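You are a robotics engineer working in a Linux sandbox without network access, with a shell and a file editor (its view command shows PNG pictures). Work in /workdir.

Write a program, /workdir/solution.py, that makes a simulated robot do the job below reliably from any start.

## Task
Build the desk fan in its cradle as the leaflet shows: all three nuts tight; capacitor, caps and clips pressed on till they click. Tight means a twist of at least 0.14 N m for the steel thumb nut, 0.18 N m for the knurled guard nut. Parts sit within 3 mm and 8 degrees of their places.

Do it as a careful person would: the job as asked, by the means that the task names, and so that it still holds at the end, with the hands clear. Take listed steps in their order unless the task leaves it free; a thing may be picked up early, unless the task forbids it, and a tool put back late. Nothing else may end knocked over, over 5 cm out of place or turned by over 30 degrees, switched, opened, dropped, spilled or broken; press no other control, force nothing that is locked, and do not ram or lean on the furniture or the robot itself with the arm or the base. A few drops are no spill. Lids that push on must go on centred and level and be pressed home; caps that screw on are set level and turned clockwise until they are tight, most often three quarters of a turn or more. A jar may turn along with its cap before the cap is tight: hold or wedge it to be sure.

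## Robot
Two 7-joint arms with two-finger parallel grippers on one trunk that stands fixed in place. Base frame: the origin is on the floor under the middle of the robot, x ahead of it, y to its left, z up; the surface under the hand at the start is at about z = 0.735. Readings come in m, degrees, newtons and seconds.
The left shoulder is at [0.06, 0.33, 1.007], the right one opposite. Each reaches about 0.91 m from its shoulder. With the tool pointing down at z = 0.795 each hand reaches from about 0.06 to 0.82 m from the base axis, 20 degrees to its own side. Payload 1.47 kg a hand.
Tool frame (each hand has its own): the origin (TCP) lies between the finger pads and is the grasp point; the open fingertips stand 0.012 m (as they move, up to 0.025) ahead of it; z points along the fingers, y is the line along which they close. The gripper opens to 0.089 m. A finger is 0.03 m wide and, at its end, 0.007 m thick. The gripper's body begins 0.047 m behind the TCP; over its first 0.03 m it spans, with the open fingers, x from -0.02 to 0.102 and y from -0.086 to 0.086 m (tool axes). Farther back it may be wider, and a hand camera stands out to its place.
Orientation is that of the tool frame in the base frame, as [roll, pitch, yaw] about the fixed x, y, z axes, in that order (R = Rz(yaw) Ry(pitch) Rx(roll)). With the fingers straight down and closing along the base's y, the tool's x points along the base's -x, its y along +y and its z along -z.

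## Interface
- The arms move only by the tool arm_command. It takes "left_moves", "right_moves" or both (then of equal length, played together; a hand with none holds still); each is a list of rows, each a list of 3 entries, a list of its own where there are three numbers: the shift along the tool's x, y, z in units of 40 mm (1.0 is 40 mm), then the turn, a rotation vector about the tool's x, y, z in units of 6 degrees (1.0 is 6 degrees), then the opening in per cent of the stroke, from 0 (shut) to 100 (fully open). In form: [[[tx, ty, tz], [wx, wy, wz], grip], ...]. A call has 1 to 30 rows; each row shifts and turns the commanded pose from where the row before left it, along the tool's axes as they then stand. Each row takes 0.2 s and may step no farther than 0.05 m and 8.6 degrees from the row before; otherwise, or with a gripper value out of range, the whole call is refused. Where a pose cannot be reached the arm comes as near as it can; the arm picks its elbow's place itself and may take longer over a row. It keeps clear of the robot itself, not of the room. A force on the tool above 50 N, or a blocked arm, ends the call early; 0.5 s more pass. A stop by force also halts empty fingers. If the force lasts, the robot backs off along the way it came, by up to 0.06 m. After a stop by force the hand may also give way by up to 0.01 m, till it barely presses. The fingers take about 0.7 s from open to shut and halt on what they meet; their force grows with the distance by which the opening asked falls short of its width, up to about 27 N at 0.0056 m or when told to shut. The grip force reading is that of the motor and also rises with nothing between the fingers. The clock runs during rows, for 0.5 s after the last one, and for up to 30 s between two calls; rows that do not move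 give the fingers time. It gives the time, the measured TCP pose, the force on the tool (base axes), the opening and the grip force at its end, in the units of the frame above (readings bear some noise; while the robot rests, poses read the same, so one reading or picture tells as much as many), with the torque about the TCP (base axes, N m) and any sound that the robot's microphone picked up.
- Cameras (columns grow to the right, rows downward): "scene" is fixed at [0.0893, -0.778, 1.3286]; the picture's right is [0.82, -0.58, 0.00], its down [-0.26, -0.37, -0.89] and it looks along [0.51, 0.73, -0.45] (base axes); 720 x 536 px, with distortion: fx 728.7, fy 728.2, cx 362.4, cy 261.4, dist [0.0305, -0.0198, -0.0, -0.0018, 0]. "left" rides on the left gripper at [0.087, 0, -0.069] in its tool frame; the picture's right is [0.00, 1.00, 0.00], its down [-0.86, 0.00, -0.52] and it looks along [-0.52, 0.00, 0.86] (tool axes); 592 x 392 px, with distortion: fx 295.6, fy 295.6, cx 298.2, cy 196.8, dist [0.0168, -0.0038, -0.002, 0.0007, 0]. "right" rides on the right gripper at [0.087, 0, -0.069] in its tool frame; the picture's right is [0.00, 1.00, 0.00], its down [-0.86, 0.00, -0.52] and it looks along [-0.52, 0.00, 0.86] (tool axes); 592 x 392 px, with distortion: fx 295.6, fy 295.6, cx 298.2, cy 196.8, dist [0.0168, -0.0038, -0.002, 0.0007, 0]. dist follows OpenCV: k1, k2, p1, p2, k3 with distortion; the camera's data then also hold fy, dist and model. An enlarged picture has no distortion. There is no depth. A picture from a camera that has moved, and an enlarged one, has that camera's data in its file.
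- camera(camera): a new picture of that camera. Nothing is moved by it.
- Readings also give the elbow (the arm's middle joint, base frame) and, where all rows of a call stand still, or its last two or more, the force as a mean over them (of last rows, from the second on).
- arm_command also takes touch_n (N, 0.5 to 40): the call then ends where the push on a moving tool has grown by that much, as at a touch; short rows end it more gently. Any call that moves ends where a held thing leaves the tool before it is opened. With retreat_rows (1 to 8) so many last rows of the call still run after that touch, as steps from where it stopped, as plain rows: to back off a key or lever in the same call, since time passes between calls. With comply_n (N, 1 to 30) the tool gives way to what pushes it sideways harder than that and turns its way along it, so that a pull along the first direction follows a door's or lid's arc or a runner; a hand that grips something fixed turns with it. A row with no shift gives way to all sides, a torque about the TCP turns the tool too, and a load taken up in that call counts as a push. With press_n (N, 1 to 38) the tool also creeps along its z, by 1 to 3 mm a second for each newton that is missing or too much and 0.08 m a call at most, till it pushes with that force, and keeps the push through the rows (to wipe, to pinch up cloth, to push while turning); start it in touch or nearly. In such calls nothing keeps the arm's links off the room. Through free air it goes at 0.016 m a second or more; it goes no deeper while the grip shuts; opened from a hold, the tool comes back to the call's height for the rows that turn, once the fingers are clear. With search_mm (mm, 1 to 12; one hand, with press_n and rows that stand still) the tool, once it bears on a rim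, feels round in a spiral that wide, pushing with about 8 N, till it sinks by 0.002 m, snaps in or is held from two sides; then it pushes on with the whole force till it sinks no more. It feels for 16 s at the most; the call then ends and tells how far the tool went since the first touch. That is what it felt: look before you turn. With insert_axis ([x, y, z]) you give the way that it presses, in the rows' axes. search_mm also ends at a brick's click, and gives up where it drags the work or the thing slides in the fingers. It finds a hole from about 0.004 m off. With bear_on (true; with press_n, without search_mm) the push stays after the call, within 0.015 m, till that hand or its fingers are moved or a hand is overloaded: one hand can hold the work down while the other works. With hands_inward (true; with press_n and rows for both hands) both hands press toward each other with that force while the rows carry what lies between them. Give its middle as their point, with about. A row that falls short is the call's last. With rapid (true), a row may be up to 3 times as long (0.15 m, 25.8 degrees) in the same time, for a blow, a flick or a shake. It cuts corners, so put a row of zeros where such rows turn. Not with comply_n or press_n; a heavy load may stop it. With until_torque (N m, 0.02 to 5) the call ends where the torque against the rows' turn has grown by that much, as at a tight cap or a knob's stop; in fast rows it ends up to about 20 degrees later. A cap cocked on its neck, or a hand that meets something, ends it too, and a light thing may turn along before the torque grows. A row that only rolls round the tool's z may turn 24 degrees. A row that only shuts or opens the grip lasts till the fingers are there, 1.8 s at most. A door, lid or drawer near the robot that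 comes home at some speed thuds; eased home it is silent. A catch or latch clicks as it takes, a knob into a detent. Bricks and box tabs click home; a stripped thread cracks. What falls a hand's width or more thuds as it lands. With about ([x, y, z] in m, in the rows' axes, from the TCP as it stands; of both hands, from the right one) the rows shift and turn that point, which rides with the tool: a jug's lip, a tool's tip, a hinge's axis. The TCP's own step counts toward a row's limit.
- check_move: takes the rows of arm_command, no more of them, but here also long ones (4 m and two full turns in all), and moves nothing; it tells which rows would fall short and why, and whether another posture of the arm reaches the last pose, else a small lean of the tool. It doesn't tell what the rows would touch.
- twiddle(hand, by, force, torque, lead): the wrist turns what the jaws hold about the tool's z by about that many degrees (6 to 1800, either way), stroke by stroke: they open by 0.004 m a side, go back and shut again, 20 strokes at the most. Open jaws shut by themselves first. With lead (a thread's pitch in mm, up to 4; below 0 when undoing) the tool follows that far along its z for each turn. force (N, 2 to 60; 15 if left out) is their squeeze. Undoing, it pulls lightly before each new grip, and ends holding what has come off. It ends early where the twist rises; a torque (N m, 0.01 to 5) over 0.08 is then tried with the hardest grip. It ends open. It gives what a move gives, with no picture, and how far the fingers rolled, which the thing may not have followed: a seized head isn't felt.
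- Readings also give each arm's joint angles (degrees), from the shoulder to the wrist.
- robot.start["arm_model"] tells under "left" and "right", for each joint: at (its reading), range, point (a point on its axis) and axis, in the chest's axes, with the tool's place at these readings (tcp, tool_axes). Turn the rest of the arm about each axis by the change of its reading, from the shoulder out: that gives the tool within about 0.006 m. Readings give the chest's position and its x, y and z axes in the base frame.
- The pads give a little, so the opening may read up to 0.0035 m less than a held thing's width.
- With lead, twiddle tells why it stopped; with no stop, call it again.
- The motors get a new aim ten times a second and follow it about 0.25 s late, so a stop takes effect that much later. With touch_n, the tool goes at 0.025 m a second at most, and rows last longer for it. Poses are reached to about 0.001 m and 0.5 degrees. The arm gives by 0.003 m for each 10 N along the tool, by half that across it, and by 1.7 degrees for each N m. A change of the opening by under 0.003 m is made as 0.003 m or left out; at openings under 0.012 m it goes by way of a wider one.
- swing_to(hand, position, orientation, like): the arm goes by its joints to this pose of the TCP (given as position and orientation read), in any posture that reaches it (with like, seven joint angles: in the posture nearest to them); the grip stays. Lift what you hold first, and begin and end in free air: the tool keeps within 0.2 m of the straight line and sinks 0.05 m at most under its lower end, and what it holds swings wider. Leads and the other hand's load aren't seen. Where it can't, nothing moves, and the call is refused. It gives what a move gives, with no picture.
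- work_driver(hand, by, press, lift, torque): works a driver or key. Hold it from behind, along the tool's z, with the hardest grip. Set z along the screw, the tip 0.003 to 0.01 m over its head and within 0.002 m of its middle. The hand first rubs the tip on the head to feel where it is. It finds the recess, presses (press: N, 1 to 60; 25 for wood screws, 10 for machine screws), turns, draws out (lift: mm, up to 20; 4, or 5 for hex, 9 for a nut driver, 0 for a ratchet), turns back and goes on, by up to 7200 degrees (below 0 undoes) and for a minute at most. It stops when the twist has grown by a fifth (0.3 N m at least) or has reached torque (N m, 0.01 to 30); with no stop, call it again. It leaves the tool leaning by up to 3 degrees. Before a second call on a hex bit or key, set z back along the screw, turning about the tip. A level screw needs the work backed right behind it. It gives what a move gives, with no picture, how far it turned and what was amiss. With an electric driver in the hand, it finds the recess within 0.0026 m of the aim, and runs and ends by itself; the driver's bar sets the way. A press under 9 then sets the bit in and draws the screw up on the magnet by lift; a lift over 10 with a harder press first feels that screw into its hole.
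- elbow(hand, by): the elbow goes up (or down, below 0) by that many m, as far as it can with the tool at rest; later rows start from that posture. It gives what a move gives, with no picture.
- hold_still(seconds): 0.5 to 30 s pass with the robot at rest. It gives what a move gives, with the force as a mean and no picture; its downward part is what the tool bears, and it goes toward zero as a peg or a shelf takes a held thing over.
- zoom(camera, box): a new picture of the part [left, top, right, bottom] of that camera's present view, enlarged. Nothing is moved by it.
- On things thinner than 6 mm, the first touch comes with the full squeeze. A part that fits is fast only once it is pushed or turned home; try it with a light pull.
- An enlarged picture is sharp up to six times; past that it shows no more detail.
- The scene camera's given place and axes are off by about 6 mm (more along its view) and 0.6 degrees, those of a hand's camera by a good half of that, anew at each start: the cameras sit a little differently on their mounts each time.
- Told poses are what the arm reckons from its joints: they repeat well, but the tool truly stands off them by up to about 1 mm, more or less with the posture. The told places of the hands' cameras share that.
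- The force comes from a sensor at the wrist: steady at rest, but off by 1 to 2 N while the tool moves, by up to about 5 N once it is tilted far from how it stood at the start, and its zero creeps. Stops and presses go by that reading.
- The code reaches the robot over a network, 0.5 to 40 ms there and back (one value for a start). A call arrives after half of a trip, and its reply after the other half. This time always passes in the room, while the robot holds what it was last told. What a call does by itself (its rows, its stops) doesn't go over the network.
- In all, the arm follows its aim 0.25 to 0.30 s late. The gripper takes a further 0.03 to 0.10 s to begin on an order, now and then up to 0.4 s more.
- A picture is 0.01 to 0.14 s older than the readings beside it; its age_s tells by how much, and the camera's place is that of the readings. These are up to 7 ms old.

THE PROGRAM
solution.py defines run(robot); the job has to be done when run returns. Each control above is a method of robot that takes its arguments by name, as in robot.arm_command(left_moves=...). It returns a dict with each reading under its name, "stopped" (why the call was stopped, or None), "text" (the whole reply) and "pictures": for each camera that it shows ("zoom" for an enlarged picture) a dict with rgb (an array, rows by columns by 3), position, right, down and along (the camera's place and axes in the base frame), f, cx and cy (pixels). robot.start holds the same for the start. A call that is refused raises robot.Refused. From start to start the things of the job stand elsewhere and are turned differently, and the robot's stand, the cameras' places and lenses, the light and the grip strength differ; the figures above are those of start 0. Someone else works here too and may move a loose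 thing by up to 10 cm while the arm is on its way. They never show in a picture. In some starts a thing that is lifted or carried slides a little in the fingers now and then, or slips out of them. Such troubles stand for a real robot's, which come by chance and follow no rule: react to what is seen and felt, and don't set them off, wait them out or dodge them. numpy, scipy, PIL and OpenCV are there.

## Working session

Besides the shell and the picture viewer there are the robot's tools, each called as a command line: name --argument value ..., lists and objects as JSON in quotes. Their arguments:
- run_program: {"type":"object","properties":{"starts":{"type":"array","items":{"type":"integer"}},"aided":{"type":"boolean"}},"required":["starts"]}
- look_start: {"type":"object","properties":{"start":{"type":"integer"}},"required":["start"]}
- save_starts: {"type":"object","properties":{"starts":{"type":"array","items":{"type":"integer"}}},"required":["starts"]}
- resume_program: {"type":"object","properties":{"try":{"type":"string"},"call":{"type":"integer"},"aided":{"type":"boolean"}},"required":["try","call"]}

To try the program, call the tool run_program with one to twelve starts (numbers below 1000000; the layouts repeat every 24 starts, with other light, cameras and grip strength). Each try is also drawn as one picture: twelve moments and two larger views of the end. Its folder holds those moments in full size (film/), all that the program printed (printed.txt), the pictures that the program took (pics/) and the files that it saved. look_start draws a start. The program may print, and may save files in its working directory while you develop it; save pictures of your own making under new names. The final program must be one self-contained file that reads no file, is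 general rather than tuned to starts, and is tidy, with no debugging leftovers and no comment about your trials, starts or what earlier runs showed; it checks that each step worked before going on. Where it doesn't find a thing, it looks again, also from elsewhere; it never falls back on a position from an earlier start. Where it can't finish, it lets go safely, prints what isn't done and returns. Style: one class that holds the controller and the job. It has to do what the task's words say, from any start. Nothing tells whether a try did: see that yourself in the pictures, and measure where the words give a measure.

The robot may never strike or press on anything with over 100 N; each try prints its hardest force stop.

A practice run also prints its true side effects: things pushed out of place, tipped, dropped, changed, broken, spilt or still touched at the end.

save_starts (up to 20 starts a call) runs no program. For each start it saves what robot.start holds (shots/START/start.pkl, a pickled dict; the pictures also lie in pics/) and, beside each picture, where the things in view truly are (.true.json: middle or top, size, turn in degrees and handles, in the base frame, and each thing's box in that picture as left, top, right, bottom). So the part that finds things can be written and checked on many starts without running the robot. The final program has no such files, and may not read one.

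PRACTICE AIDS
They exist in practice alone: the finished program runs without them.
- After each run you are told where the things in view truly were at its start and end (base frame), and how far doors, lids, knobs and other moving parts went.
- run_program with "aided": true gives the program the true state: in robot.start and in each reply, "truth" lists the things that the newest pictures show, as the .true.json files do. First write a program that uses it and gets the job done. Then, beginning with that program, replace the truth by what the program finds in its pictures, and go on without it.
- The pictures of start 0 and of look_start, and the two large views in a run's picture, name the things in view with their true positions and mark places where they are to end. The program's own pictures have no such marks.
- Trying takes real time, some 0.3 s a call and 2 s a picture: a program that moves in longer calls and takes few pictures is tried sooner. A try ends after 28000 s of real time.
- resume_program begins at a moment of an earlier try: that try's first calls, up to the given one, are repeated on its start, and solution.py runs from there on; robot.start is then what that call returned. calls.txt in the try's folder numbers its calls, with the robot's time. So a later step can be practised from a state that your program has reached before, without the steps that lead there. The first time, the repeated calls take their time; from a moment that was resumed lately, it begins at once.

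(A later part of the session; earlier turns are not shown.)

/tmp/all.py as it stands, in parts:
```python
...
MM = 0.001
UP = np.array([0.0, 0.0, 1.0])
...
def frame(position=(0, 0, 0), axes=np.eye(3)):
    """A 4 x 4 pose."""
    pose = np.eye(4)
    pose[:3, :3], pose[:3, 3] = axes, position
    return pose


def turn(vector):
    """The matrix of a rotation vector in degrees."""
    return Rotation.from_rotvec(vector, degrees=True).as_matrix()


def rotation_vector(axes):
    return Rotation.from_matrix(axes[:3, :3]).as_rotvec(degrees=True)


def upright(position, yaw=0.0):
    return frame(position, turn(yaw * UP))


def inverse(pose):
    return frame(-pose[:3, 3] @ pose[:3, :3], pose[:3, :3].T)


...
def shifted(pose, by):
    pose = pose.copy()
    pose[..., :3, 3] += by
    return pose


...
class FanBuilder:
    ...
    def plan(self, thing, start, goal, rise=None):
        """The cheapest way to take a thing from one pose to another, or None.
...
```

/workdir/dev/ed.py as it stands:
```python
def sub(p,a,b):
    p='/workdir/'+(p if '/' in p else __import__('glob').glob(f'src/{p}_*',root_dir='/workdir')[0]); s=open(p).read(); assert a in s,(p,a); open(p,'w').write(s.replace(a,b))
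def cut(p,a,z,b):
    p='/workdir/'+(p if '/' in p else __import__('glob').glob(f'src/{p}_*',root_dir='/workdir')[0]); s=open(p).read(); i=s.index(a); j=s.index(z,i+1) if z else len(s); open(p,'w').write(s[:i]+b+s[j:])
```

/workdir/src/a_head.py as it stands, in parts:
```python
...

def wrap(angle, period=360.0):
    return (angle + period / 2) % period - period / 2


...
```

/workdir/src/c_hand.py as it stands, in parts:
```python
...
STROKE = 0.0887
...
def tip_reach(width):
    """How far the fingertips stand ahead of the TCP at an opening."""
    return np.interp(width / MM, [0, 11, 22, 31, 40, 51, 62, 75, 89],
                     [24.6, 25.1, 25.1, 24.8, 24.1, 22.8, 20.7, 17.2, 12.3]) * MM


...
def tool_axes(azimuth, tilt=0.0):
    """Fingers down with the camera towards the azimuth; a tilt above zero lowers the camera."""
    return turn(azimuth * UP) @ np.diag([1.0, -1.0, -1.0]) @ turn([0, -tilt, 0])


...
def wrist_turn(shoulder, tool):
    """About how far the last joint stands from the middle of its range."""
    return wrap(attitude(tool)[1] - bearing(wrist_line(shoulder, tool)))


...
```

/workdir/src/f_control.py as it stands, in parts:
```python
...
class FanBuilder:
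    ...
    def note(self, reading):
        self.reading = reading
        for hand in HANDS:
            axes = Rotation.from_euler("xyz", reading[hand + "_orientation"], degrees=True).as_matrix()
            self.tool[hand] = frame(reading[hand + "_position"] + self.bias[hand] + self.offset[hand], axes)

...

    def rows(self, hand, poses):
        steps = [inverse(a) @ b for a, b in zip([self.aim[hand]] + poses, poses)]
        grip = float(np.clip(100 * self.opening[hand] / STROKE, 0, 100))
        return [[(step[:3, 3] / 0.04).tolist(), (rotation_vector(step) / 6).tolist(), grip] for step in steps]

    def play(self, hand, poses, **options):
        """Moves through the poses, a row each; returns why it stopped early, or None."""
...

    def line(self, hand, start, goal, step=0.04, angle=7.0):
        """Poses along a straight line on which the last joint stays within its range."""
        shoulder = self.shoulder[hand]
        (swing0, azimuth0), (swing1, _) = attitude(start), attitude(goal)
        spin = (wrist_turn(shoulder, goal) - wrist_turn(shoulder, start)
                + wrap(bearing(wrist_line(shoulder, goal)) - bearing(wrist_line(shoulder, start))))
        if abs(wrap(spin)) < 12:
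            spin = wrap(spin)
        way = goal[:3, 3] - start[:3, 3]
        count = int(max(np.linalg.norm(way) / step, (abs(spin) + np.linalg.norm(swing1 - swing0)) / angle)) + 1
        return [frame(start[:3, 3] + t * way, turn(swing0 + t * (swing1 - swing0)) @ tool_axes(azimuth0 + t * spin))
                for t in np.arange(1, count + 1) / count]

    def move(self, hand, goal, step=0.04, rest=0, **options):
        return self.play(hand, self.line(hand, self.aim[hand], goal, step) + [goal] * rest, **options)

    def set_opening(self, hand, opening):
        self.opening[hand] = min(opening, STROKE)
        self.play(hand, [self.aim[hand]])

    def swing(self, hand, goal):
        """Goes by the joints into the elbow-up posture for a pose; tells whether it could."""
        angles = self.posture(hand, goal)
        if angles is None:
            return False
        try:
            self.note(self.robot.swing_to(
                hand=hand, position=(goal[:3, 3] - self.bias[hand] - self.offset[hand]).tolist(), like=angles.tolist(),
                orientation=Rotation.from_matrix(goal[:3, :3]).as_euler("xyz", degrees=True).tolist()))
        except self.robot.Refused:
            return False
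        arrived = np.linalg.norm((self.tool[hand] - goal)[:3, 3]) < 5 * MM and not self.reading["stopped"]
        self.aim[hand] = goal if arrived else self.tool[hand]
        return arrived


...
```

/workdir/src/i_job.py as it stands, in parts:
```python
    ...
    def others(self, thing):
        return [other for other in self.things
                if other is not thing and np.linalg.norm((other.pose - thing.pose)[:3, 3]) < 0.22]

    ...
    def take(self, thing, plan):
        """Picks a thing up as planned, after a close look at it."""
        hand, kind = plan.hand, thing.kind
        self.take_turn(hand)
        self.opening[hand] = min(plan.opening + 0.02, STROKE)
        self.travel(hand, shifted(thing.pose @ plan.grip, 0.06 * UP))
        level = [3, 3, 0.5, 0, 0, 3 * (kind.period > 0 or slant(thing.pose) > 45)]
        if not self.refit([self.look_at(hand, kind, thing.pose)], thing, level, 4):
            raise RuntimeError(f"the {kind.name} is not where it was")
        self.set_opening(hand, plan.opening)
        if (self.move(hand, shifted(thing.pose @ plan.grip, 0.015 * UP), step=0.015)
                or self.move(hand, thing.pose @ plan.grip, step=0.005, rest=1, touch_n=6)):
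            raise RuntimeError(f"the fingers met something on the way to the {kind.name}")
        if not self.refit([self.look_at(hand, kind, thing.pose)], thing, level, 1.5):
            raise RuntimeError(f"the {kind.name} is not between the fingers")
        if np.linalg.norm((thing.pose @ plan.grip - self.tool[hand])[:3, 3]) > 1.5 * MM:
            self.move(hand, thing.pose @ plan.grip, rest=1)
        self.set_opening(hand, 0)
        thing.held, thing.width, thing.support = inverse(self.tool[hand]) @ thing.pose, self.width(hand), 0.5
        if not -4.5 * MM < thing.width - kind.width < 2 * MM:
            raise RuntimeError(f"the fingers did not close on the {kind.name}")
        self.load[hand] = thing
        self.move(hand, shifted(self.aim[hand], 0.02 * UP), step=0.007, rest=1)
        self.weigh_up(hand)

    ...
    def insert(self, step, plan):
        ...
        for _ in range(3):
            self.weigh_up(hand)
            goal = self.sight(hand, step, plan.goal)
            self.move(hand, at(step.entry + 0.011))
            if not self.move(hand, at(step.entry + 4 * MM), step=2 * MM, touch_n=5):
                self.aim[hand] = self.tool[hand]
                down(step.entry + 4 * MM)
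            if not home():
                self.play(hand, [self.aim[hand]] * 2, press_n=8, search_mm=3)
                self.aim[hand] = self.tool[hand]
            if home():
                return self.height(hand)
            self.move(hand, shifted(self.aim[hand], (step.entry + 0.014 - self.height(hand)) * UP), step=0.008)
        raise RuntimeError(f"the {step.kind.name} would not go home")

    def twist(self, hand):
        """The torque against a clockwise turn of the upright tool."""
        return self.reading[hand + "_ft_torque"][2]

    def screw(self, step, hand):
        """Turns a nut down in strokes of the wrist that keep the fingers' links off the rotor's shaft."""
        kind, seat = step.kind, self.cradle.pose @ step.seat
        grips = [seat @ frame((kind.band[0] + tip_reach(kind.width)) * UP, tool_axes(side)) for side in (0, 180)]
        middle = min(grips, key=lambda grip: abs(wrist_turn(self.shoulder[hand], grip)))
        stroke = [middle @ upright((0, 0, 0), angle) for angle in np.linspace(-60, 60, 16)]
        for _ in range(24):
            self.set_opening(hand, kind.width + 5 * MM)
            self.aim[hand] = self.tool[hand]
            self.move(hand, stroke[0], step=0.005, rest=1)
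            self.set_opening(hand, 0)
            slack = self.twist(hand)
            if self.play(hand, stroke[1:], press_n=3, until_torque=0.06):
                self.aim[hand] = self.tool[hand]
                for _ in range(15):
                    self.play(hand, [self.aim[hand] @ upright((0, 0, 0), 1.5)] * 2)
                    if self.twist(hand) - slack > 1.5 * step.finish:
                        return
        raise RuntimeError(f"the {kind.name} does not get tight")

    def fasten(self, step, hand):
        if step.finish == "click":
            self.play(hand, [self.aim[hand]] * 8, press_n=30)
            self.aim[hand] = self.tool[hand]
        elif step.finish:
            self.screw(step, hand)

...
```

```bash
cd /workdir; python3 - <<'P'
exec(open('/workdir/dev/ed.py').read())
cut('f','    def rows(','    def line(','''    def play(self, hand, rows, **options):
        """Moves through rows, each a tool pose or an opening; returns why it stopped early, or None."""
        while rows:
            start, steps = self.aim[hand], []
            for row in rows[:30]:
                before = self.aim[hand]
                (self.aim if np.ndim(row) else self.opening)[hand] = row
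                step = inverse(before) @ self.aim[hand]
                steps.append([(step[:3, 3] / 0.04).tolist(), (rotation_vector(step) / 6).tolist(),
                              float(np.clip(100 * self.opening[hand] / STROKE, 0, 100))])
            self.note(self.robot.arm_command(**{hand + "_moves": steps}, **options))
            rows, end, here, stopped = rows[30:], self.aim[hand], self.tool[hand], self.reading["stopped"]
            if "search_mm" in options:
                self.aim[hand] = frame(here[:3, 3], end[:3, :3])
            elif "press_n" in options:
                self.aim[hand] = shifted(end, (here - end)[2, 3] * UP)
            elif stopped:
                self.aim[hand] = nearest_between(start, end, here)
            if np.linalg.norm(difference(self.aim[hand], here)) > 7:
                self.aim[hand] = here
            if stopped:
                return stopped
        return None

''')
cut('f','    def set_opening','    def swing','')
sub('a','def wrap(','''def difference(start, end):
    """The shift (mm) and the turn (degrees) from one pose to another."""
    return np.r_[(end - start)[:3, 3] / MM, rotation_vector(end @ inverse(start))]


def nearest_between(start, end, pose):
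    """The pose nearest to a given one on the straight way through two others."""
    way = difference(start, end)
    way *= way @ difference(start, pose) / max(way @ way, 1e-9)
    return frame(start[:3, 3] + way[:3] * MM, turn(way[3:]) @ start[:3, :3])


def wrap(''')
cut('i','    def screw','    def fasten','''    def screw(self, step, hand):
        """Turns a nut down in strokes of the wrist that keep the fingers' links off the rotor's shaft."""
        kind, seat = step.kind, self.cradle.pose @ step.seat
        grips = [seat @ frame((kind.band[0] + tip_reach(kind.width)) * UP, tool_axes(side)) for side in (0, 180)]
        middle = min(grips, key=lambda grip: abs(wrist_turn(self.shoulder[hand], grip)))
        stroke = [middle @ upright((0, 0, t * 0.8 * MM), t * 120) for t in np.linspace(-0.5, 0.5, 7)]
        opening = kind.width + 5 * MM
        self.play(hand, [opening] + self.line(hand, self.aim[hand], stroke[3], step=0.005) + stroke[2::-1])
        self.aim[hand] = shifted(self.aim[hand], (self.tool[hand] - self.aim[hand])[:3, 3] / 2)
        self.play(hand, [stroke[0], 0.0])
        for _ in range(30):
            slack = self.twist(hand)
            if self.play(hand, stroke[1:], until_torque=1.3 * step.finish):
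                for _ in range(6):
                    self.play(hand, [self.aim[hand] @ upright((0, 0, 0), 2.5)] * 2)
                    if self.twist(hand) - slack > 1.4 * step.finish:
                        return
            back = [pose for pose in stroke[::-1] if rotation_vector(inverse(self.aim[hand]) @ pose)[2] < 0]
            self.play(hand, [opening, *back, stroke[0], 0.0])
        raise RuntimeError(f"the {kind.name} does not get tight")

''')
s=open('/workdir/src/i_job.py').read()
import re
s=s.replace('self.set_opening(hand, 0)','self.play(hand, [0.0])')
s=re.sub(r'self.set_opening\(hand, ([\w.]+)\)',r'self.play(hand, [\1])',s)
s=s.replace('''press_n=8, search_mm=3)
                self.aim[hand] = self.tool[hand]
''','''press_n=8, search_mm=3)
''').replace('''press_n=30)
            self.aim[hand] = self.tool[hand]
''','''press_n=30)
''')
s=s.replace('''        self.play(hand, [plan.opening])
        if (self.move(hand, shifted(thing.pose @ plan.grip, 0.015 * UP), step=0.015)
                or self.move(hand, thing.pose @ plan.grip, step=0.005, rest=1, touch_n=6)):
''','''        self.opening[hand] = plan.opening
        self.move(hand, shifted(thing.pose @ plan.grip, 0.018 * UP), step=0.012)
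        self.aim[hand] = self.tool[hand]
        if self.move(hand, thing.pose @ plan.grip, step=0.005, touch_n=6):
''').replace('''        if np.linalg.norm((thing.pose @ plan.grip - self.tool[hand])[:3, 3]) > 1.5 * MM:
            self.move(hand, thing.pose @ plan.grip, rest=1)
''','')
open('/workdir/src/i_job.py','w').write(s)
P
dev/mk 11 014_start0 8
```

```text
['== checkpoint 8 call 209']
```

resume_program --try "014_start0" --call 209

```text
start 0: the program ran to its end; ended at 744 s after 196 calls; force stops 0; side effects: none; picture: runs/018_start0/film.png
truly, at the start (base frame, m): bronze bush middle [0.345, 0.213, 0.741], turned 150.0 degrees; oil wick ring middle [0.541, -0.021, 0.739], turned 175.0 degrees; motor stator middle [0.409, -0.156, 0.753], turned 39.0 degrees; motor rotor middle [0.702, 0.096, 0.795], turned -148.0 degrees; thrust collar middle [0.762, 0.054, 0.74], turned 48.0 degrees; spacer sleeve middle [0.52, 0.049, 0.741], turned -14.0 degrees; spacer sleeve middle [0.558, -0.291, 0.741], turned 50.0 degrees; motor end bell middle [0.644, -0.093, 0.754], turned 175.0 degrees; rear fan guard middle [0.76, 0.298, 0.757], turned -90.0 degrees; fan propeller middle [0.585, 0.335, 0.744], turned -90.0 degrees; front fan guard middle [0.75, -0.229, 0.754], turned 0.0 degrees; steel thumb nut middle [0.605, 0.149, 0.741], turned -62.0 degrees; steel thumb nut middle [0.784, 0.004, 0.741], turned 4.0 degrees; motor capacitor middle [0.709, 0.004, 0.743], turned -63.0 degrees; knurled guard nut middle [0.547, 0.234, 0.74], turned -88.0 degrees; spinner cap middle [0.52, 0.131, 0.742], turned -53.0 degrees
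truly, at the end (base frame, m): oil wick ring middle [0.64, 0.043, 0.76], turned 83.0 degrees; motor stator middle [0.641, 0.043, 0.785], turned 90.0 degrees; motor rotor middle [0.641, 0.043, 0.817], turned -163.0 degrees; spacer sleeve middle [0.641, 0.091, 0.801], turned -42.0 degrees; spacer sleeve middle [0.64, -0.005, 0.801], turned 111.0 degrees; motor end bell middle [0.64, 0.043, 0.826], turned 90.0 degrees; rear fan guard middle [0.76, 0.298, 0.757], turned -90.0 degrees; fan propeller middle [0.585, 0.335, 0.744], turned -90.0 degrees; front fan guard middle [0.75, -0.229, 0.754], turned 0.0 degrees; steel thumb nut middle [0.64, 0.091, 0.818], turned -138.0 degrees; steel thumb nut middle [0.64, -0.005, 0.818], turned 14.0 degrees; motor capacitor middle [0.709, 0.004, 0.743], turned -63.0 degrees; knurled guard nut middle [0.547, 0.234, 0.74], turned -88.0 degrees; spinner cap middle [0.52, 0.131, 0.742], turned -53.0 degrees; rim clip middle [0.478, 0.035, 0.743], turned -139.0 degrees; rim clip middle [0.532, -0.064, 0.743], turned 82.0 degrees
the left hand did not get where it was sent
rn self.do(step)
           ~~~~~~~^^^^^^
  File "solution.py", line 1243, in do
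    self.take(thing, plan)
    ~~~~~~~~~^^^^^^^^^^^^^
  File "solution.py", line 1094, in take
    hand, kind = plan.hand, thing.kind
                 ^^^^^^^^^
AttributeError: 'NoneType' object has no attribute 'hand'
```

```bash
cd /workdir; W=200 dev/lg 300 | sed 's/  */ /g' | grep  'until\|arm_c . 2 t\|plan\|insert\|STEP\|Error\|refit\|press\|click' | sed "s/{'until_torque': [0-9.]*}//" | tail -70 | cut -c1-130
```

```text
 fit11 refit thumb nut sup 0.55 col 1.00 d [0.8 0.4 0.1] [-0. 0. 0.] at [-82.3 199.2 0.1] slant 0.26
 fit12 refit thumb nut sup 0.58 col 1.00 d [-0.4 -0.4 0.2] [-0. 0. 0.] at [-82.7 199.6 0.3] slant 0.26
 insert 7s height 82.25
 #340 arm_c r 2 t 625.00 [640. -4.8 844.6] F [0.5, 0.3, 1.1] T -0.02 az 150 w 19.20 27.40 
 #341 arm_c r 6  t 626.80 [639.9 -4.9 844.3] F [-0.1, 0.0, 2.0] T 0.01 az 30 w 19.20 27.00 
 #343 arm_c r 6  t 631.70 [640.2 -4.8 844.1] F [0.9, 1.6, 0.5] T 0.01 az 30 w 19.20 27.60 
 #345 arm_c r 6  t 636.50 [640. -5. 843.8] F [-0.4, 0.3, -0.2] T -0.01 az 30 w 19.20 26.80 
 #347 arm_c r 6  t 641.30 [640. -5. 843.8] F [1.4, 2.6, -0.5] T 0.01 az 30 w 19.20 26.90 
 #349 arm_c r 6  t 646.10 [639.9 -5.1 843.5] F [-0.4, -0.1, -0.5] T -0.01 az 30 w 19.20 26.70 
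 #351 arm_c r 6  t 651.00 [640.1 -5. 843.7] F [2.3, 1.2, -0.3] T 0.02 az 30 w 19.20 26.60 
 #353 arm_c r 6  t 655.90 [640.2 -4.9 843.6] F [1.9, 1.4, -0.5] T 0.01 az 30 w 19.20 27.30 
 #355 arm_c r 6  t 660.70 [639.9 -5. 844.2] F [-0.7, -0.2, 2.0] T -0.02 az 30 w 19.20 27.50 
 #357 arm_c r 6  t 665.60 [639.8 -5.4 843.9] F [-1.6, -0.6, 1.6] T -0.03 az 30 w 19.20 26.60 
 #359 arm_c r 6  t 670.80 [639.9 -5.2 843.4] F [-1.5, 0.5, -0.1] T 0.00 az 30 w 19.20 27.00 
 #361 arm_c r 6  t 675.60 [640.2 -5.1 843.1] F [1.3, 2.2, -0.3] T 0.00 az 30 w 19.20 26.90 
 #363 arm_c r 6  t 680.50 [640. -5.1 844.1] F [-1.6, -0.5, 2.0] T 0.00 az 30 w 19.20 26.50 
 #365 arm_c r 6  t 685.50 [640.1 -5.1 844. ] F [0.9, 2.5, 0.3] T 0.01 az 30 w 19.20 26.90 
 #367 arm_c r 6  t 690.40 [640. -5.2 844. ] F [-1.6, -1.1, 2.0] T -0.02 az 30 w 19.20 26.90 
 #369 arm_c r 6  t 695.20 [639.8 -5.3 843.6] F [-1.0, 0.0, -0.4] T -0.01 az 30 w 19.20 27.00 
 #371 arm_c r 6  t 700.10 [640.2 -5. 843.5] F [1.3, 2.0, -0.5] T 0.01 az 30 w 19.20 27.00 
 #373 arm_c r 6  t 705.10 [640. -5.1 843.8] F [1.2, 1.4, 0.2] T 0.01 az 30 w 19.20 26.90 
 #375 arm_c r 6  t 709.90 [640. -5.2 843.6] F [1.2, 1.3, -0.5] T 0.06 az 30 w 19.20 27.10 
 #377 arm_c r 6  t 714.50 [640.5 -5.3 844.3] F [-0.6, -1.1, 0.9] T -0.06 az 124 w 19.20 26.80 stopped in row 3 (right hand): the t
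 #378 arm_c r 2 t 715.40 [640.2 -5. 844.3] F [2.5, -0.6, -0.6] T 0.10 az 122 w 19.20 27.00 
 #379 arm_c r 2 t 716.40 [640. -4.7 844.2] F [0.7, -0.8, -0.3] T 0.16 az 119 w 19.60 27.50 
 #380 arm_c r 2 t 717.40 [639.8 -4.4 844.2] F [-0.8, -0.2, -0.2] T 0.13 az 117 w 19.60 26.70 
 #381 arm_c r 2 t 718.30 [640. -4.6 844.2] F [-1.1, -0.2, -0.2] T 0.13 az 114 w 19.60 27.10 
 #382 arm_c r 2 t 719.30 [640. -4.8 844.2] F [-0.8, -0.2, -0.5] T 0.14 az 112 w 19.90 26.70 
 #383 arm_c r 2 t 720.30 [640. -4.7 844.2] F [-0.5, -0.4, -0.5] T 0.10 az 109 w 19.90 26.90 
 #385 arm_c r 6  t 723.40 [639.7 -4.7 844.4] F [-2.1, -0.9, 0.3] T 0.01 az 147 w 19.60 26.90 stopped in row 2 (right hand): the to
 #386 arm_c r 2 t 724.40 [639.8 -4.7 844.4] F [-0.6, -0.6, -0.3] T 0.20 az 145 w 19.60 26.60 
 #387 arm_c r 2 t 725.40 [639.8 -4.7 844.4] F [-0.9, -0.4, -0.3] T 0.18 az 142 w 19.90 26.90 
 #388 arm_c r 2 t 726.40 [639.9 -4.8 844.4] F [-0.8, -0.5, -0.2] T 0.12 az 140 w 19.90 26.80 
 #389 arm_c r 2 t 727.30 [640.1 -4.9 844.4] F [-0.7, -0.3, -0.5] T 0.11 az 137 w 19.90 26.40 
 #390 arm_c r 2 t 728.30 [640. -4.9 844.4] F [-0.9, -0.6, -0.2] T 0.08 az 134 w 19.90 26.70 
 #391 arm_c r 2 t 729.30 [639.9 -4.7 844.4] F [-0.7, -0.3, -0.3] T 0.08 az 132 w 19.90 26.60 
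 #393 arm_c r 6  t 732.00 [640.1 -4.9 844.6] F [-0.8, -0.1, -0.4] T -0.01 az 146 w 19.60 26.70 stopped in row 2 (right hand): the 
 #394 arm_c r 2 t 733.00 [640. -4.9 844.6] F [-1.4, -0.8, -0.1] T 0.14 az 144 w 19.60 26.90 
 #395 arm_c r 2 t 734.00 [639.9 -4.8 844.6] F [-0.8, -0.2, -0.7] T 0.14 az 142 w 19.90 27.80 
 #396 arm_c r 2 t 734.90 [640. -4.9 844.6] F [-0.9, -0.4, -0.5] T 0.15 az 139 w 19.90 26.70 
 #397 arm_c r 2 t 735.90 [640.2 -5.1 844.6] F [-0.6, -0.7, -0.6] T 0.10 az 137 w 19.90 26.60 
 #398 arm_c r 2 t 736.90 [640.1 -5. 844.6] F [-0.8, -0.7, -0.5] T 0.10 az 134 w 19.90 26.30 
 #399 arm_c r 2 t 737.80 [640. -4.8 844.6] F [-0.8, -0.4, 0.0] T 0.06 az 131 w 19.90 27.00 
 #401 arm_c r 6  t 740.80 [640.4 -5.2 844.4] F [0.3, -0.4, 0.0] T -0.05 az 146 w 19.60 26.70 stopped in row 2 (right hand): the to
 #402 arm_c r 2 t 741.80 [640.3 -5.1 844.4] F [-1.5, -0.7, 0.0] T 0.17 az 144 w 19.60 26.60 
 fit16 refit thumb nut sup 0.53 col 1.00 d [ 0. 0.1 -0. ] [-1. -0.1 -0. ] at [-47.9 -0. 77.3] slant 1.03
STEP 10 capacitor
 plan 0s capacitor None
 plan 0s capacitor None
 plan 0s capacitor None
 plan 0s capacitor None
 plan 0s capacitor None
 plan 0s capacitor None
 plan 0s capacitor None
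 plan 0s capacitor None
 plan 0s capacitor None
 plan 0s capacitor None
 plan 0s capacitor None
 plan 0s capacitor None
 plan 0s capacitor None
 plan 0s capacitor None
 plan 0s capacitor None
 plan 0s capacitor None
 plan 0s capacitor None
 plan 0s capacitor None
 plan 0s capacitor None
 plan 0s capacitor None
 plan 0s capacitor None
 L('STEP', i, JOB[i].kind.name); b.fit_part(JOB[i]); checkpoint(b, i + 1)
AttributeError: 'NoneType' object has no attribute 'hand'
```

```bash
cd /workdir; W=260 dev/lg 400 | sed 's/  */ /g' | grep -v 'until' | grep -B12 -A28 'STEP 9' | cut -c1-170 | uniq | grep -v 'swing\|fit'
```

```text
 #267 arm_c l 2 t 495.10 [640.2 90.4 843. ] F [3.0, -0.6, 0.0] T 0.14 az -65 w 19.60 27.00 
 #268 arm_c l 2 t 496.00 [640.1 90.5 843. ] F [0.3, 0.5, 0.5] T 0.16 az -68 w 19.60 27.10 
 #269 arm_c l 2 t 497.10 [640.1 90.5 843. ] F [0.4, 0.1, 0.0] T 0.20 az -70 w 19.90 26.80 
 #270 arm_c l 2 t 498.10 [640. 90.5 843. ] F [-0.1, 0.3, 0.1] T 0.09 az -73 w 19.90 26.60 
 #271 arm_c l 2 t 499.10 [640. 90.6 843. ] F [0.7, 0.0, -0.1] T 0.12 az -76 w 19.90 27.10 
 #272 arm_c l 2 t 500.00 [639.8 90.2 842.9] F [-0.7, 0.2, 0.4] T 0.08 az -78 w 19.90 27.00 
 #273 arm_c l 6 t 502.50 [640.5 91.2 843.3] F [0.0, 1.7, 0.2] T -0.03 az -30 w 19.60 27.00 
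 #275 arm_c l 2 t 504.40 [640.4 91.1 843.4] F [2.8, -0.9, 0.0] T 0.17 az -39 w 19.60 26.70 
 #276 arm_c l 1 t 505.40 [640.4 91. 843.3] F [-0.2, 0.3, 0.2] T 0.00 az -39 w 29.60 0.10 
 #277 arm_c l 5 t 507.00 [639.1 91.6 893.3] F [-0.1, 0.2, 0.2] T 0.00 az -39 w 29.60 0.10 
== checkpoint 9 call 278
STEP 9 thumb nut
 plan 0s thumb nut None
 plan 0s thumb nut ('left', (5.6), -24, 0, 1.5, 'open', 30, 'az', -30, -60)
 plan 0s thumb nut ('left', (1.5), 0, 0, (5.0), 'open', 30, 'az', -45, -60)
 #279 arm_c l 13 t 510.50 [776.3 10.8 829.3] F [-0.2, -0.1, 0.0] T 0.01 az -30 w 49.60 0.10 
 #280 arm_c l 5 t 512.10 [774.1 11.3 889.8] F [-0.1, -0.1, -0.1] T 0.00 az -30 w 49.60 0.00 
 #281 arm_c l 30 t 518.70 [ 298.3 239. 1031.9] F [-0.1, 0.4, -0.1] T -0.03 az 0 w 88.70 0.00 
 #282 arm_c l 1 t 519.50 [ 303.2 240.3 1040.1] F [-0.2, -0.1, -0.1] T 0.00 az 0 w 88.70 0.00 
 #285 arm_c l 14 t 523.00 [ 503.2 300.3 1040.1] F [-0.2, 0.1, 0.2] T -0.01 az 0 w 88.70 0.00 
 #288 arm_c l 13 t 526.30 [ 682.7 269.5 1040. ] F [-0.2, 0.3, -0.2] T -0.02 az 0 w 88.70 0.10 
 #291 arm_c l 21 t 531.10 [ 462.3 0.9 1040.5] F [0.0, 0.0, 0.0] T 0.00 az 0 w 88.70 0.00 
 #294 arm_c l 25 t 536.90 [ 330.4 400.5 1059.2] F [-0.1, 0.0, 0.0] T -0.01 az 0 w 88.70 0.10 
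 #296 arm_c r 12 t 541.30 [ 302.6 -240.9 1041. ] F [-0.8, -0.3, -0.3] T 0.00 az 0 w 27.90 0.00 
 #299 arm_c r 2 t 542.40 [ 302.2 -241.2 1080.2] F [-0.7, -0.5, 0.0] T 0.01 az 0 w 27.90 0.00 
 #301 arm_c r 14 t 547.20 [ 501.9 -301.7 1040.9] F [-0.9, -0.5, 0.1] T 0.02 az 0 w 27.90 0.00 
 #304 arm_c r 2 t 548.20 [ 501.1 -301.5 1080.9] F [-0.7, -0.3, -0.2] T 0.01 az 0 w 27.90 0.00 
 #306 arm_c r 13 t 552.60 [ 682. -271.2 1040.7] F [-0.7, -0.4, -0.1] T 0.01 az 0 w 27.90 0.20 
 #309 arm_c r 16 t 556.60 [ 662.6 -21.1 1040.8] F [-0.7, -0.6, -0.2] T 0.02 az 0 w 27.90 0.10 
 take_stock 29s rear guard 0.59 [760. 299.] 0; front guard 0.63 [ 750. -228.] 0; propeller 0.60 [584. 346.] 0; wooden stand 0.67 [805. -90.] 0; badge cap 0.58 [716. 156.]
 plan 0s thumb nut None
 plan 0s thumb nut ('right', (5.6), -24, 0, 1.5, 'open', 30, 'az', 30, 30)
 plan 0s thumb nut ('right', (1.3), 0, 0, (5.0), 'open', 30, 'az', 30, 60)
 #312 arm_c r 16 t 590.50 [775.3 -1. 826.4] F [-1.1, -0.3, 0.2] T -0.03 az 30 w 50.00 0.10 
 #314 arm_c r 4 t 592.00 [775.4 -2.5 784.3] F [-0.9, -0.3, 0.0] T -0.02 az 30 w 30.00 0.10 
 #315 arm_c r 4 {'touch_n': 6} t 593.30 [774.2 -1.9 765.8] F [-1.1, -0.5, -0.1] T -0.01 az 30 w 30.00 0.10 
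```

```bash
cd /workdir; ls; wc -l src/*; cat dev/mk; ls dev; ls runs | tail -5
```

```text
__pycache__
dev
leaflet.png
pics
runs
shots
solution.py
src
start0
  100 src/a_head.py
  132 src/b_shape.py
  104 src/c_hand.py
  170 src/d_parts.py
  205 src/e_vision.py
  155 src/f_control.py
  122 src/g_look.py
   84 src/h_plan.py
  198 src/i_job.py
 1270 total
#!/bin/bash
# dev/mk [last] [run-dir first] [extra]
cd /workdir; cat src/*.py dev/tail.py > solution.py; python3 -m py_compile solution.py || exit 1
python3 - "$@" <<'P'
import sys,json,re
a=sys.argv[1:]; c={}
if a: c['last']=int(a[0])
if len(a)>2:
    c['ck']=f'/workdir/runs/{a[1]}/ck_{a[2]}.pkl'; c['first']=int(a[2])
    print(re.findall(f'== checkpoint {a[2]} call.*',open(f'/workdir/runs/{a[1]}/log.txt').read()))
if len(a)>3: c['extra']=a[3]
json.dump(c,open('/workdir/dev/cfg.json','w'))
P
base.py
cfg.json
cradle1.pkl
ed.py
fit_cradle.py
fit_cradle2.py
fit_parts.py
lg
lib.py
ls
mk
mont.py
off.py
t_arm.py
t_survey.py
tail.py
things10.pkl
things11.pkl
things16.pkl
things23.pkl
things4.pkl
things5.pkl
things7.pkl
things8.pkl
x.py
014_start0
015_start0
016_start0
017_start0
018_start0
```

```bash
cd /workdir; cat src/a_head* src/b_shape* src/c_hand*
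```

```text
"""Builds the desk fan in its cradle with two arms and their hand cameras.

Every part is found by colour, measured by fitting the edges of a small solid model to
enlarged pictures, measured again in the fingers, and set on its seat by feel.
Shapes are written in mm; everything else is in m, degrees and N.
"""
from functools import cache
from itertools import product
from types import SimpleNamespace as Record

import cv2
import numpy as np
from scipy.ndimage import maximum_filter1d
from scipy.spatial import cKDTree
from scipy.spatial.transform import Rotation

MM = 0.001
UP = np.array([0.0, 0.0, 1.0])


# ---------------------------------------------------------------- frames

def frame(position=(0, 0, 0), axes=np.eye(3)):
    """A 4 x 4 pose."""
    pose = np.eye(4)
    pose[:3, :3], pose[:3, 3] = axes, position
    return pose


def turn(vector):
    """The matrix of a rotation vector in degrees."""
    return Rotation.from_rotvec(vector, degrees=True).as_matrix()


def rotation_vector(axes):
    return Rotation.from_matrix(axes[:3, :3]).as_rotvec(degrees=True)


def upright(position, yaw=0.0):
    return frame(position, turn(yaw * UP))


def inverse(pose):
    return frame(-pose[:3, 3] @ pose[:3, :3], pose[:3, :3].T)


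def apply(pose, points):
    return np.asarray(points, float) @ pose[:3, :3].T + pose[:3, 3]


def shifted(pose, by):
    pose = pose.copy()
    pose[..., :3, 3] += by
    return pose


def turned(pose, vector, about):
    """The pose after a turn about a point, both given in the outer frame."""
    spin = turn(vector)
    return frame(about - spin @ about, spin) @ pose


def difference(start, end):
    """The shift (mm) and the turn (degrees) from one pose to another."""
    return np.r_[(end - start)[:3, 3] / MM, rotation_vector(end @ inverse(start))]


def nearest_between(start, end, pose):
    """The pose nearest to a given one on the straight way through two others."""
    way = difference(start, end)
    way *= way @ difference(start, pose) / max(way @ way, 1e-9)
    return frame(start[:3, 3] + way[:3] * MM, turn(way[3:]) @ start[:3, :3])


def wrap(angle, period=360.0):
    return (angle + period / 2) % period - period / 2


def bearing(vector):
    return np.degrees(np.arctan2(vector[..., 1], vector[..., 0]))


def heading(angle):
    return turn(angle * UP)[:, 0]


def lean(axis, towards=UP):
    """The shortest rotation vector that takes `towards` to `axis`."""
    normal = np.cross(towards, axis)
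    size = np.linalg.norm(normal)
    if size < 1e-9:
        return np.zeros(3) if axis @ towards > 0 else np.array([180.0, 0, 0])
    return normal / size * np.degrees(np.arctan2(size, axis @ towards))


def slant(pose):
    """The angle between a pose's z axis and the vertical."""
    return np.degrees(np.arccos(np.clip(pose[2, 2], -1, 1)))


# ---------------------------------------------------------------- solid models

def circle(radius, z, spacing=3.0, at=(0, 0), least=8):
    angle = np.linspace(0, 2 * np.pi, int(least + 2 * np.pi * radius / spacing), endpoint=False)
    return np.c_[at[0] + radius * np.cos(angle), at[1] + radius * np.sin(angle), np.full(len(angle), z)]


def shell(outline, at=(0, 0)):
    """Points on the surface that a (radius, height) outline sweeps."""
    return np.vstack([circle(*place, at=at) for a, b in zip(outline, outline[1:])
                      for place in np.linspace(a, b, int(2 + np.linalg.norm(np.subtract(a, b)) / 4))])


def lathe(outline, bore=0.0, bevel=0.0, at=(0, 0)):
    """A turned piece from its (radius, height) outline, with a bore bevelled at both ends."""
    low, high = outline[0][1], outline[-1][1]
    rims = list(outline)
    if bore:
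        rims += [(bore, high - bevel), (bore, low + bevel)]
        rims += [(bore + bevel, high), (bore + bevel, low)] if bevel else []
    points = np.vstack([circle(*rim, at=at, least=24) for rim in rims])
    tangents = np.cross(UP, points - [*at, 0])
    walls, tubes = [], []
    for (r0, z0), (r1, z1) in zip(outline, outline[1:]):
        if z1 > z0:
            tubes.append((*at, bore, min(r0, r1), z0, z1))
        if z1 - z0 > 2.9 and r0 == r1:
            walls += [(*at, r0, z) for z in np.linspace(z0, z1, int(5.3 + (z1 - z0) / 2.5))[1:-1]]
    return dict(points=points, tangents=tangents / np.linalg.norm(tangents, axis=1, keepdims=True),
                walls=walls, tubes=tubes, skin=shell([(bore, low), *outline, (bore, high)], at))


def hoop(radius, z, at=(0, 0)):
    """A round edge that hides nothing."""
    points = circle(radius, z, at=at, least=24)
    return dict(points=points, tangents=np.cross(UP, points - [*at, 0]) / radius)


def lines(ends):
    """Straight edges that hide nothing."""
    points, tangents = [], []
    for start, end in ends:
        step = np.subtract(end, start)
        count = int(2.1 + np.linalg.norm(step) / 2.5)
        points.append(start + np.outer((np.arange(count) + 0.5) / count, step))
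        tangents.append(np.tile(step / np.linalg.norm(step), (count, 1)))
    return dict(points=np.vstack(points), tangents=np.vstack(tangents))


def rectangle(x0, x1, y0, y1, z):
    corners = [(x0, y0, z), (x1, y0, z), (x1, y1, z), (x0, y1, z)]
    return [(corners[k], corners[k - 1]) for k in range(4)]


def crate(x0, x1, y0, y1, z0, z1, spacing=4.0):
    """Points on the faces of a box."""
    steps = [np.linspace(a, b, int(2 + (b - a) / spacing)) for a, b in ((x0, x1), (y0, y1), (z0, z1))]
    grid = np.stack(np.meshgrid(*steps), -1).reshape(-1, 3)
    return grid[np.any((grid == (x0, y0, z0)) | (grid == (x1, y1, z1)), axis=1)]


def block(x0, x1, y0, y1, z0, z1):
    low, high = (rectangle(x0, x1, y0, y1, z) for z in (z0, z1))
    return dict(lines(low + high + [(a[0], b[0]) for a, b in zip(low, high)]),
                boxes=[(x0, y0, z0, x1, y1, z1)], skin=crate(x0, x1, y0, y1, z0, z1))


def both_ways(x0, x1, *rest):
    return block(x0, x1, *rest), block(-x1, -x0, *rest)


def solid(*pieces):
    """Joins pieces into one shape in m, without the edges that lie buried in another piece."""
    shape = Record()
    for key, width in (("points", 3), ("tangents", 3), ("walls", 4), ("tubes", 6), ("boxes", 6), ("skin", 3)):
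        rows = np.vstack([np.reshape(piece.get(key, []), (-1, width)) for piece in pieces])
        setattr(shape, key, rows if key == "tangents" else rows * MM)
    keep = []
    for piece in (piece for piece in pieces if "points" in piece):
        height = piece["points"][:, 2]
        points = piece["points"] + np.outer(np.sign((height.min() + height.max()) / 2 - height), 0.05 * UP)
        buried = np.zeros(len(points), bool)
        for other in (other for other in pieces if other is not piece):
            for x, y, bore, radius, z0, z1 in other.get("tubes", []):
                out = np.hypot(points[:, 0] - x, points[:, 1] - y)
                buried |= (out > bore + 0.1) & (out < radius - 0.1) & (points[:, 2] > z0) & (points[:, 2] < z1)
            for box in other.get("boxes", []):
                buried |= np.all((points > box[:3]) & (points < box[3:]), axis=1)
        keep.append(~buried)
    keep = np.concatenate(keep)
    shape.points, shape.tangents = shape.points[keep], shape.tangents[keep]
    shape.middle = np.array([0, 0, shape.skin[:, 2].max() / 2])
    shape.radius = np.linalg.norm(shape.skin - shape.middle, axis=1).max()
    return shape


def hidden(shape, points, eye, shrink=0.15 * MM):
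    """Which points the shape hides from the eye, all in the shape's own frame."""
    ray = eye - points
    ray[np.abs(ray) < 1e-9] = 1e-9
    covered = np.zeros(len(points), bool)
    if len(shape.tubes):
        x, y, bore, radius, z0, z1 = shape.tubes.T
        cuts = [(z - points[:, 2:]) / ray[:, 2:] for z in (z0 + shrink, z1 - shrink)]
        enter, leave = np.maximum(np.minimum(*cuts), 0), np.minimum(np.maximum(*cuts), 1)
        px, py, rx, ry = points[:, :1] - x, points[:, 1:2] - y, ray[:, :1], ray[:, 1:2]
        nearest = np.clip(-(px * rx + py * ry) / (rx ** 2 + ry ** 2), enter, leave)
        near, first, last = ((px + t * rx) ** 2 + (py + t * ry) ** 2 for t in (nearest, enter, leave))
        covered |= np.any((leave > enter) & (near < (radius - shrink) ** 2)
                          & (np.maximum(first, last) > (bore + shrink * (bore > 0)) ** 2), axis=1)
    enter, leave = 0.0, 1.0
    for axis in range(3):
        cuts = [(side - points[:, axis, None]) / ray[:, axis, None]
                for side in (shape.boxes[:, axis] + shrink, shape.boxes[:, axis + 3] - shrink)]
        enter, leave = np.maximum(enter, np.minimum(*cuts)), np.minimum(leave, np.maximum(*cuts))
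    return covered | np.any(enter < leave, axis=1)


def edges(shape, eye, thin=1):
    """The edge points that the eye sees and their directions, with the flanks of round pieces."""
    points, tangents = [shape.points], [shape.tangents]
    x, y, radius, z = shape.walls.T
    towards = np.arctan2(eye[1] - y, eye[0] - x)
    spread = np.arccos(np.minimum(radius / np.maximum(np.hypot(eye[0] - x, eye[1] - y), 1e-9), 1))
    for angle in (towards + spread, towards - spread):
        points.append(np.c_[x + radius * np.cos(angle), y + radius * np.sin(angle), z])
        tangents.append(np.tile(UP, (len(z), 1)))
    points, tangents = np.vstack(points)[::thin], np.vstack(tangents)[::thin]
    seen = ~hidden(shape, points, eye)
    return points[seen], tangents[seen]


# ---------------------------------------------------------------- arm and hand

STROKE = 0.0887
WRIST_BACK, WRIST_SIDE, ARM_LENGTH = 0.247, 0.076, 0.642
PAD = 15 * MM
CAMERA = frame((0.08665, 0, -0.0696), turn([0, -31.15, 0]) @ turn(90 * UP))


def tip_reach(width):
    """How far the fingertips stand ahead of the TCP at an opening."""
    return np.interp(width / MM, [0, 11, 22, 31, 40, 51, 62, 75, 89],
                     [24.6, 25.1, 25.1, 24.8, 24.1, 22.8, 20.7, 17.2, 12.3]) * MM


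@cache
def hand_boxes(width):
    """The hand as boxes (low corner, high corner) in the tool frame; the two pads come first."""
    half, tip = width / MM / 2, tip_reach(width) / MM
    finger = [(15, half, half + 7, tip - 40, tip), (9, half + 7, half + 13, tip - 45, tip - 8),
              (15, half, half + 19, -47, tip - 37), (8, half, half + 34, -60, tip - 47),
              (8, half, half + 51, -85, tip - 59)]
    boxes = [(-x, min(s * y0, s * y1), z0, x, max(s * y0, s * y1), z1)
             for x, y0, y1, z0, z1 in finger for s in (-1, 1)]
    boxes += [(-27, -53, -90, 27, 53, -45), (-40, -53, -300, 40, 53, -90), (-57, -16, -121, -27, 16, -81),
              (74, -16, -101, 104, 16, -65), (90, -16, -101, 113, 16, -76), (27, -7, -130, 90, 7, -85)]
    return np.array(boxes) * MM


def finger_shape(width):
    """The fingers as a shape that hides things from the hand's camera."""
    return Record(tubes=[], boxes=hand_boxes(width)[:10] + np.array([-1, -0.4, -1, 1, 0.4, 0.6]) * MM)


def box_distance(boxes, points):
    """How far the nearest of the points is from each box; zero where one lies inside it."""
    square = sum((line - np.clip(line, boxes[:, axis, None], boxes[:, axis + 3, None])) ** 2
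                 for axis, line in enumerate(np.ascontiguousarray(points.T)))
    return np.sqrt(square.min(1, initial=1))


@cache
def hand_skin(width):
    """Points on the hand's surface, in the tool frame."""
    return MM * np.vstack([crate(*box[[0, 3, 1, 4, 2, 5]], 15) for box in hand_boxes(width) / MM])


def tool_axes(azimuth, tilt=0.0):
    """Fingers down with the camera towards the azimuth; a tilt above zero lowers the camera."""
    return turn(azimuth * UP) @ np.diag([1.0, -1.0, -1.0]) @ turn([0, -tilt, 0])


def attitude(tool):
    """A tool's lean from straight down and its azimuth with that lean taken out."""
    swing = lean(tool[:3, 2], -UP)
    return swing, bearing(turn(-swing) @ tool[:3, 0])


def wrist_line(shoulder, tool):
    return tool[..., :3, 3] - WRIST_BACK * tool[..., :3, 2] - shoulder


def stretch(shoulder, tool):
    """How long upper arm and forearm have to be together for a tool pose."""
    line = wrist_line(shoulder, tool)
    along = np.sum(line * tool[..., :3, 2], axis=-1)
    return np.hypot(along, np.sqrt(np.sum(line ** 2, axis=-1) - along ** 2) - WRIST_SIDE)


def wrist_turn(shoulder, tool):
    """About how far the last joint stands from the middle of its range."""
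    return wrap(attitude(tool)[1] - bearing(wrist_line(shoulder, tool)))


def chain(model, angles):
    """Tool pose, joint points and joint axes in the chest frame."""
    pose, points, axes = np.eye(4), [], []
    for point, axis, angle in zip(np.array(model["point"]), np.array(model["axis"]), angles - model["at"]):
        points.append(apply(pose, point))
        axes.append(pose[:3, :3] @ axis)
        spin = cv2.Rodrigues(np.radians(angle) * axis / np.linalg.norm(axis))[0]
        pose = pose @ frame(point - spin @ point, spin)
    return pose @ frame(model["tcp"], np.transpose(model["tool_axes"])), np.array(points), np.array(axes)


def solve_arm(model, goal):
    """Joint angles with the elbow up for a tool pose in the chest frame, or None."""
    shoulder, sense = np.array(model["point"][0]), np.sign(model["axis"][0][2])
    angles = np.array([sense * bearing(wrist_line(shoulder, goal)), 20, 0, 105, 0, 55,
                       -sense * wrist_turn(shoulder, goal)])
    free = [0, 1, 3, 4, 5, 6]
    for _ in range(50):
        pose, points, axes = chain(model, angles)
        error = np.r_[goal[:3, 3] - pose[:3, 3], 0.3 * np.radians(rotation_vector(goal @ inverse(pose)))]
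        if np.linalg.norm(error) < 0.5 * MM:
            low, high = np.transpose(model["range"])
            return angles if np.all((angles > low + 8) & (angles < high - 8)) else None
        jacobian = np.c_[np.cross(axes, pose[:3, 3] - points), 0.3 * axes].T[:, free]
        step = np.degrees(jacobian.T @ np.linalg.solve(jacobian @ jacobian.T + 1e-4 * np.eye(6), error))
        angles[free] += step * min(1, 15 / np.abs(step).max())
    return None
```

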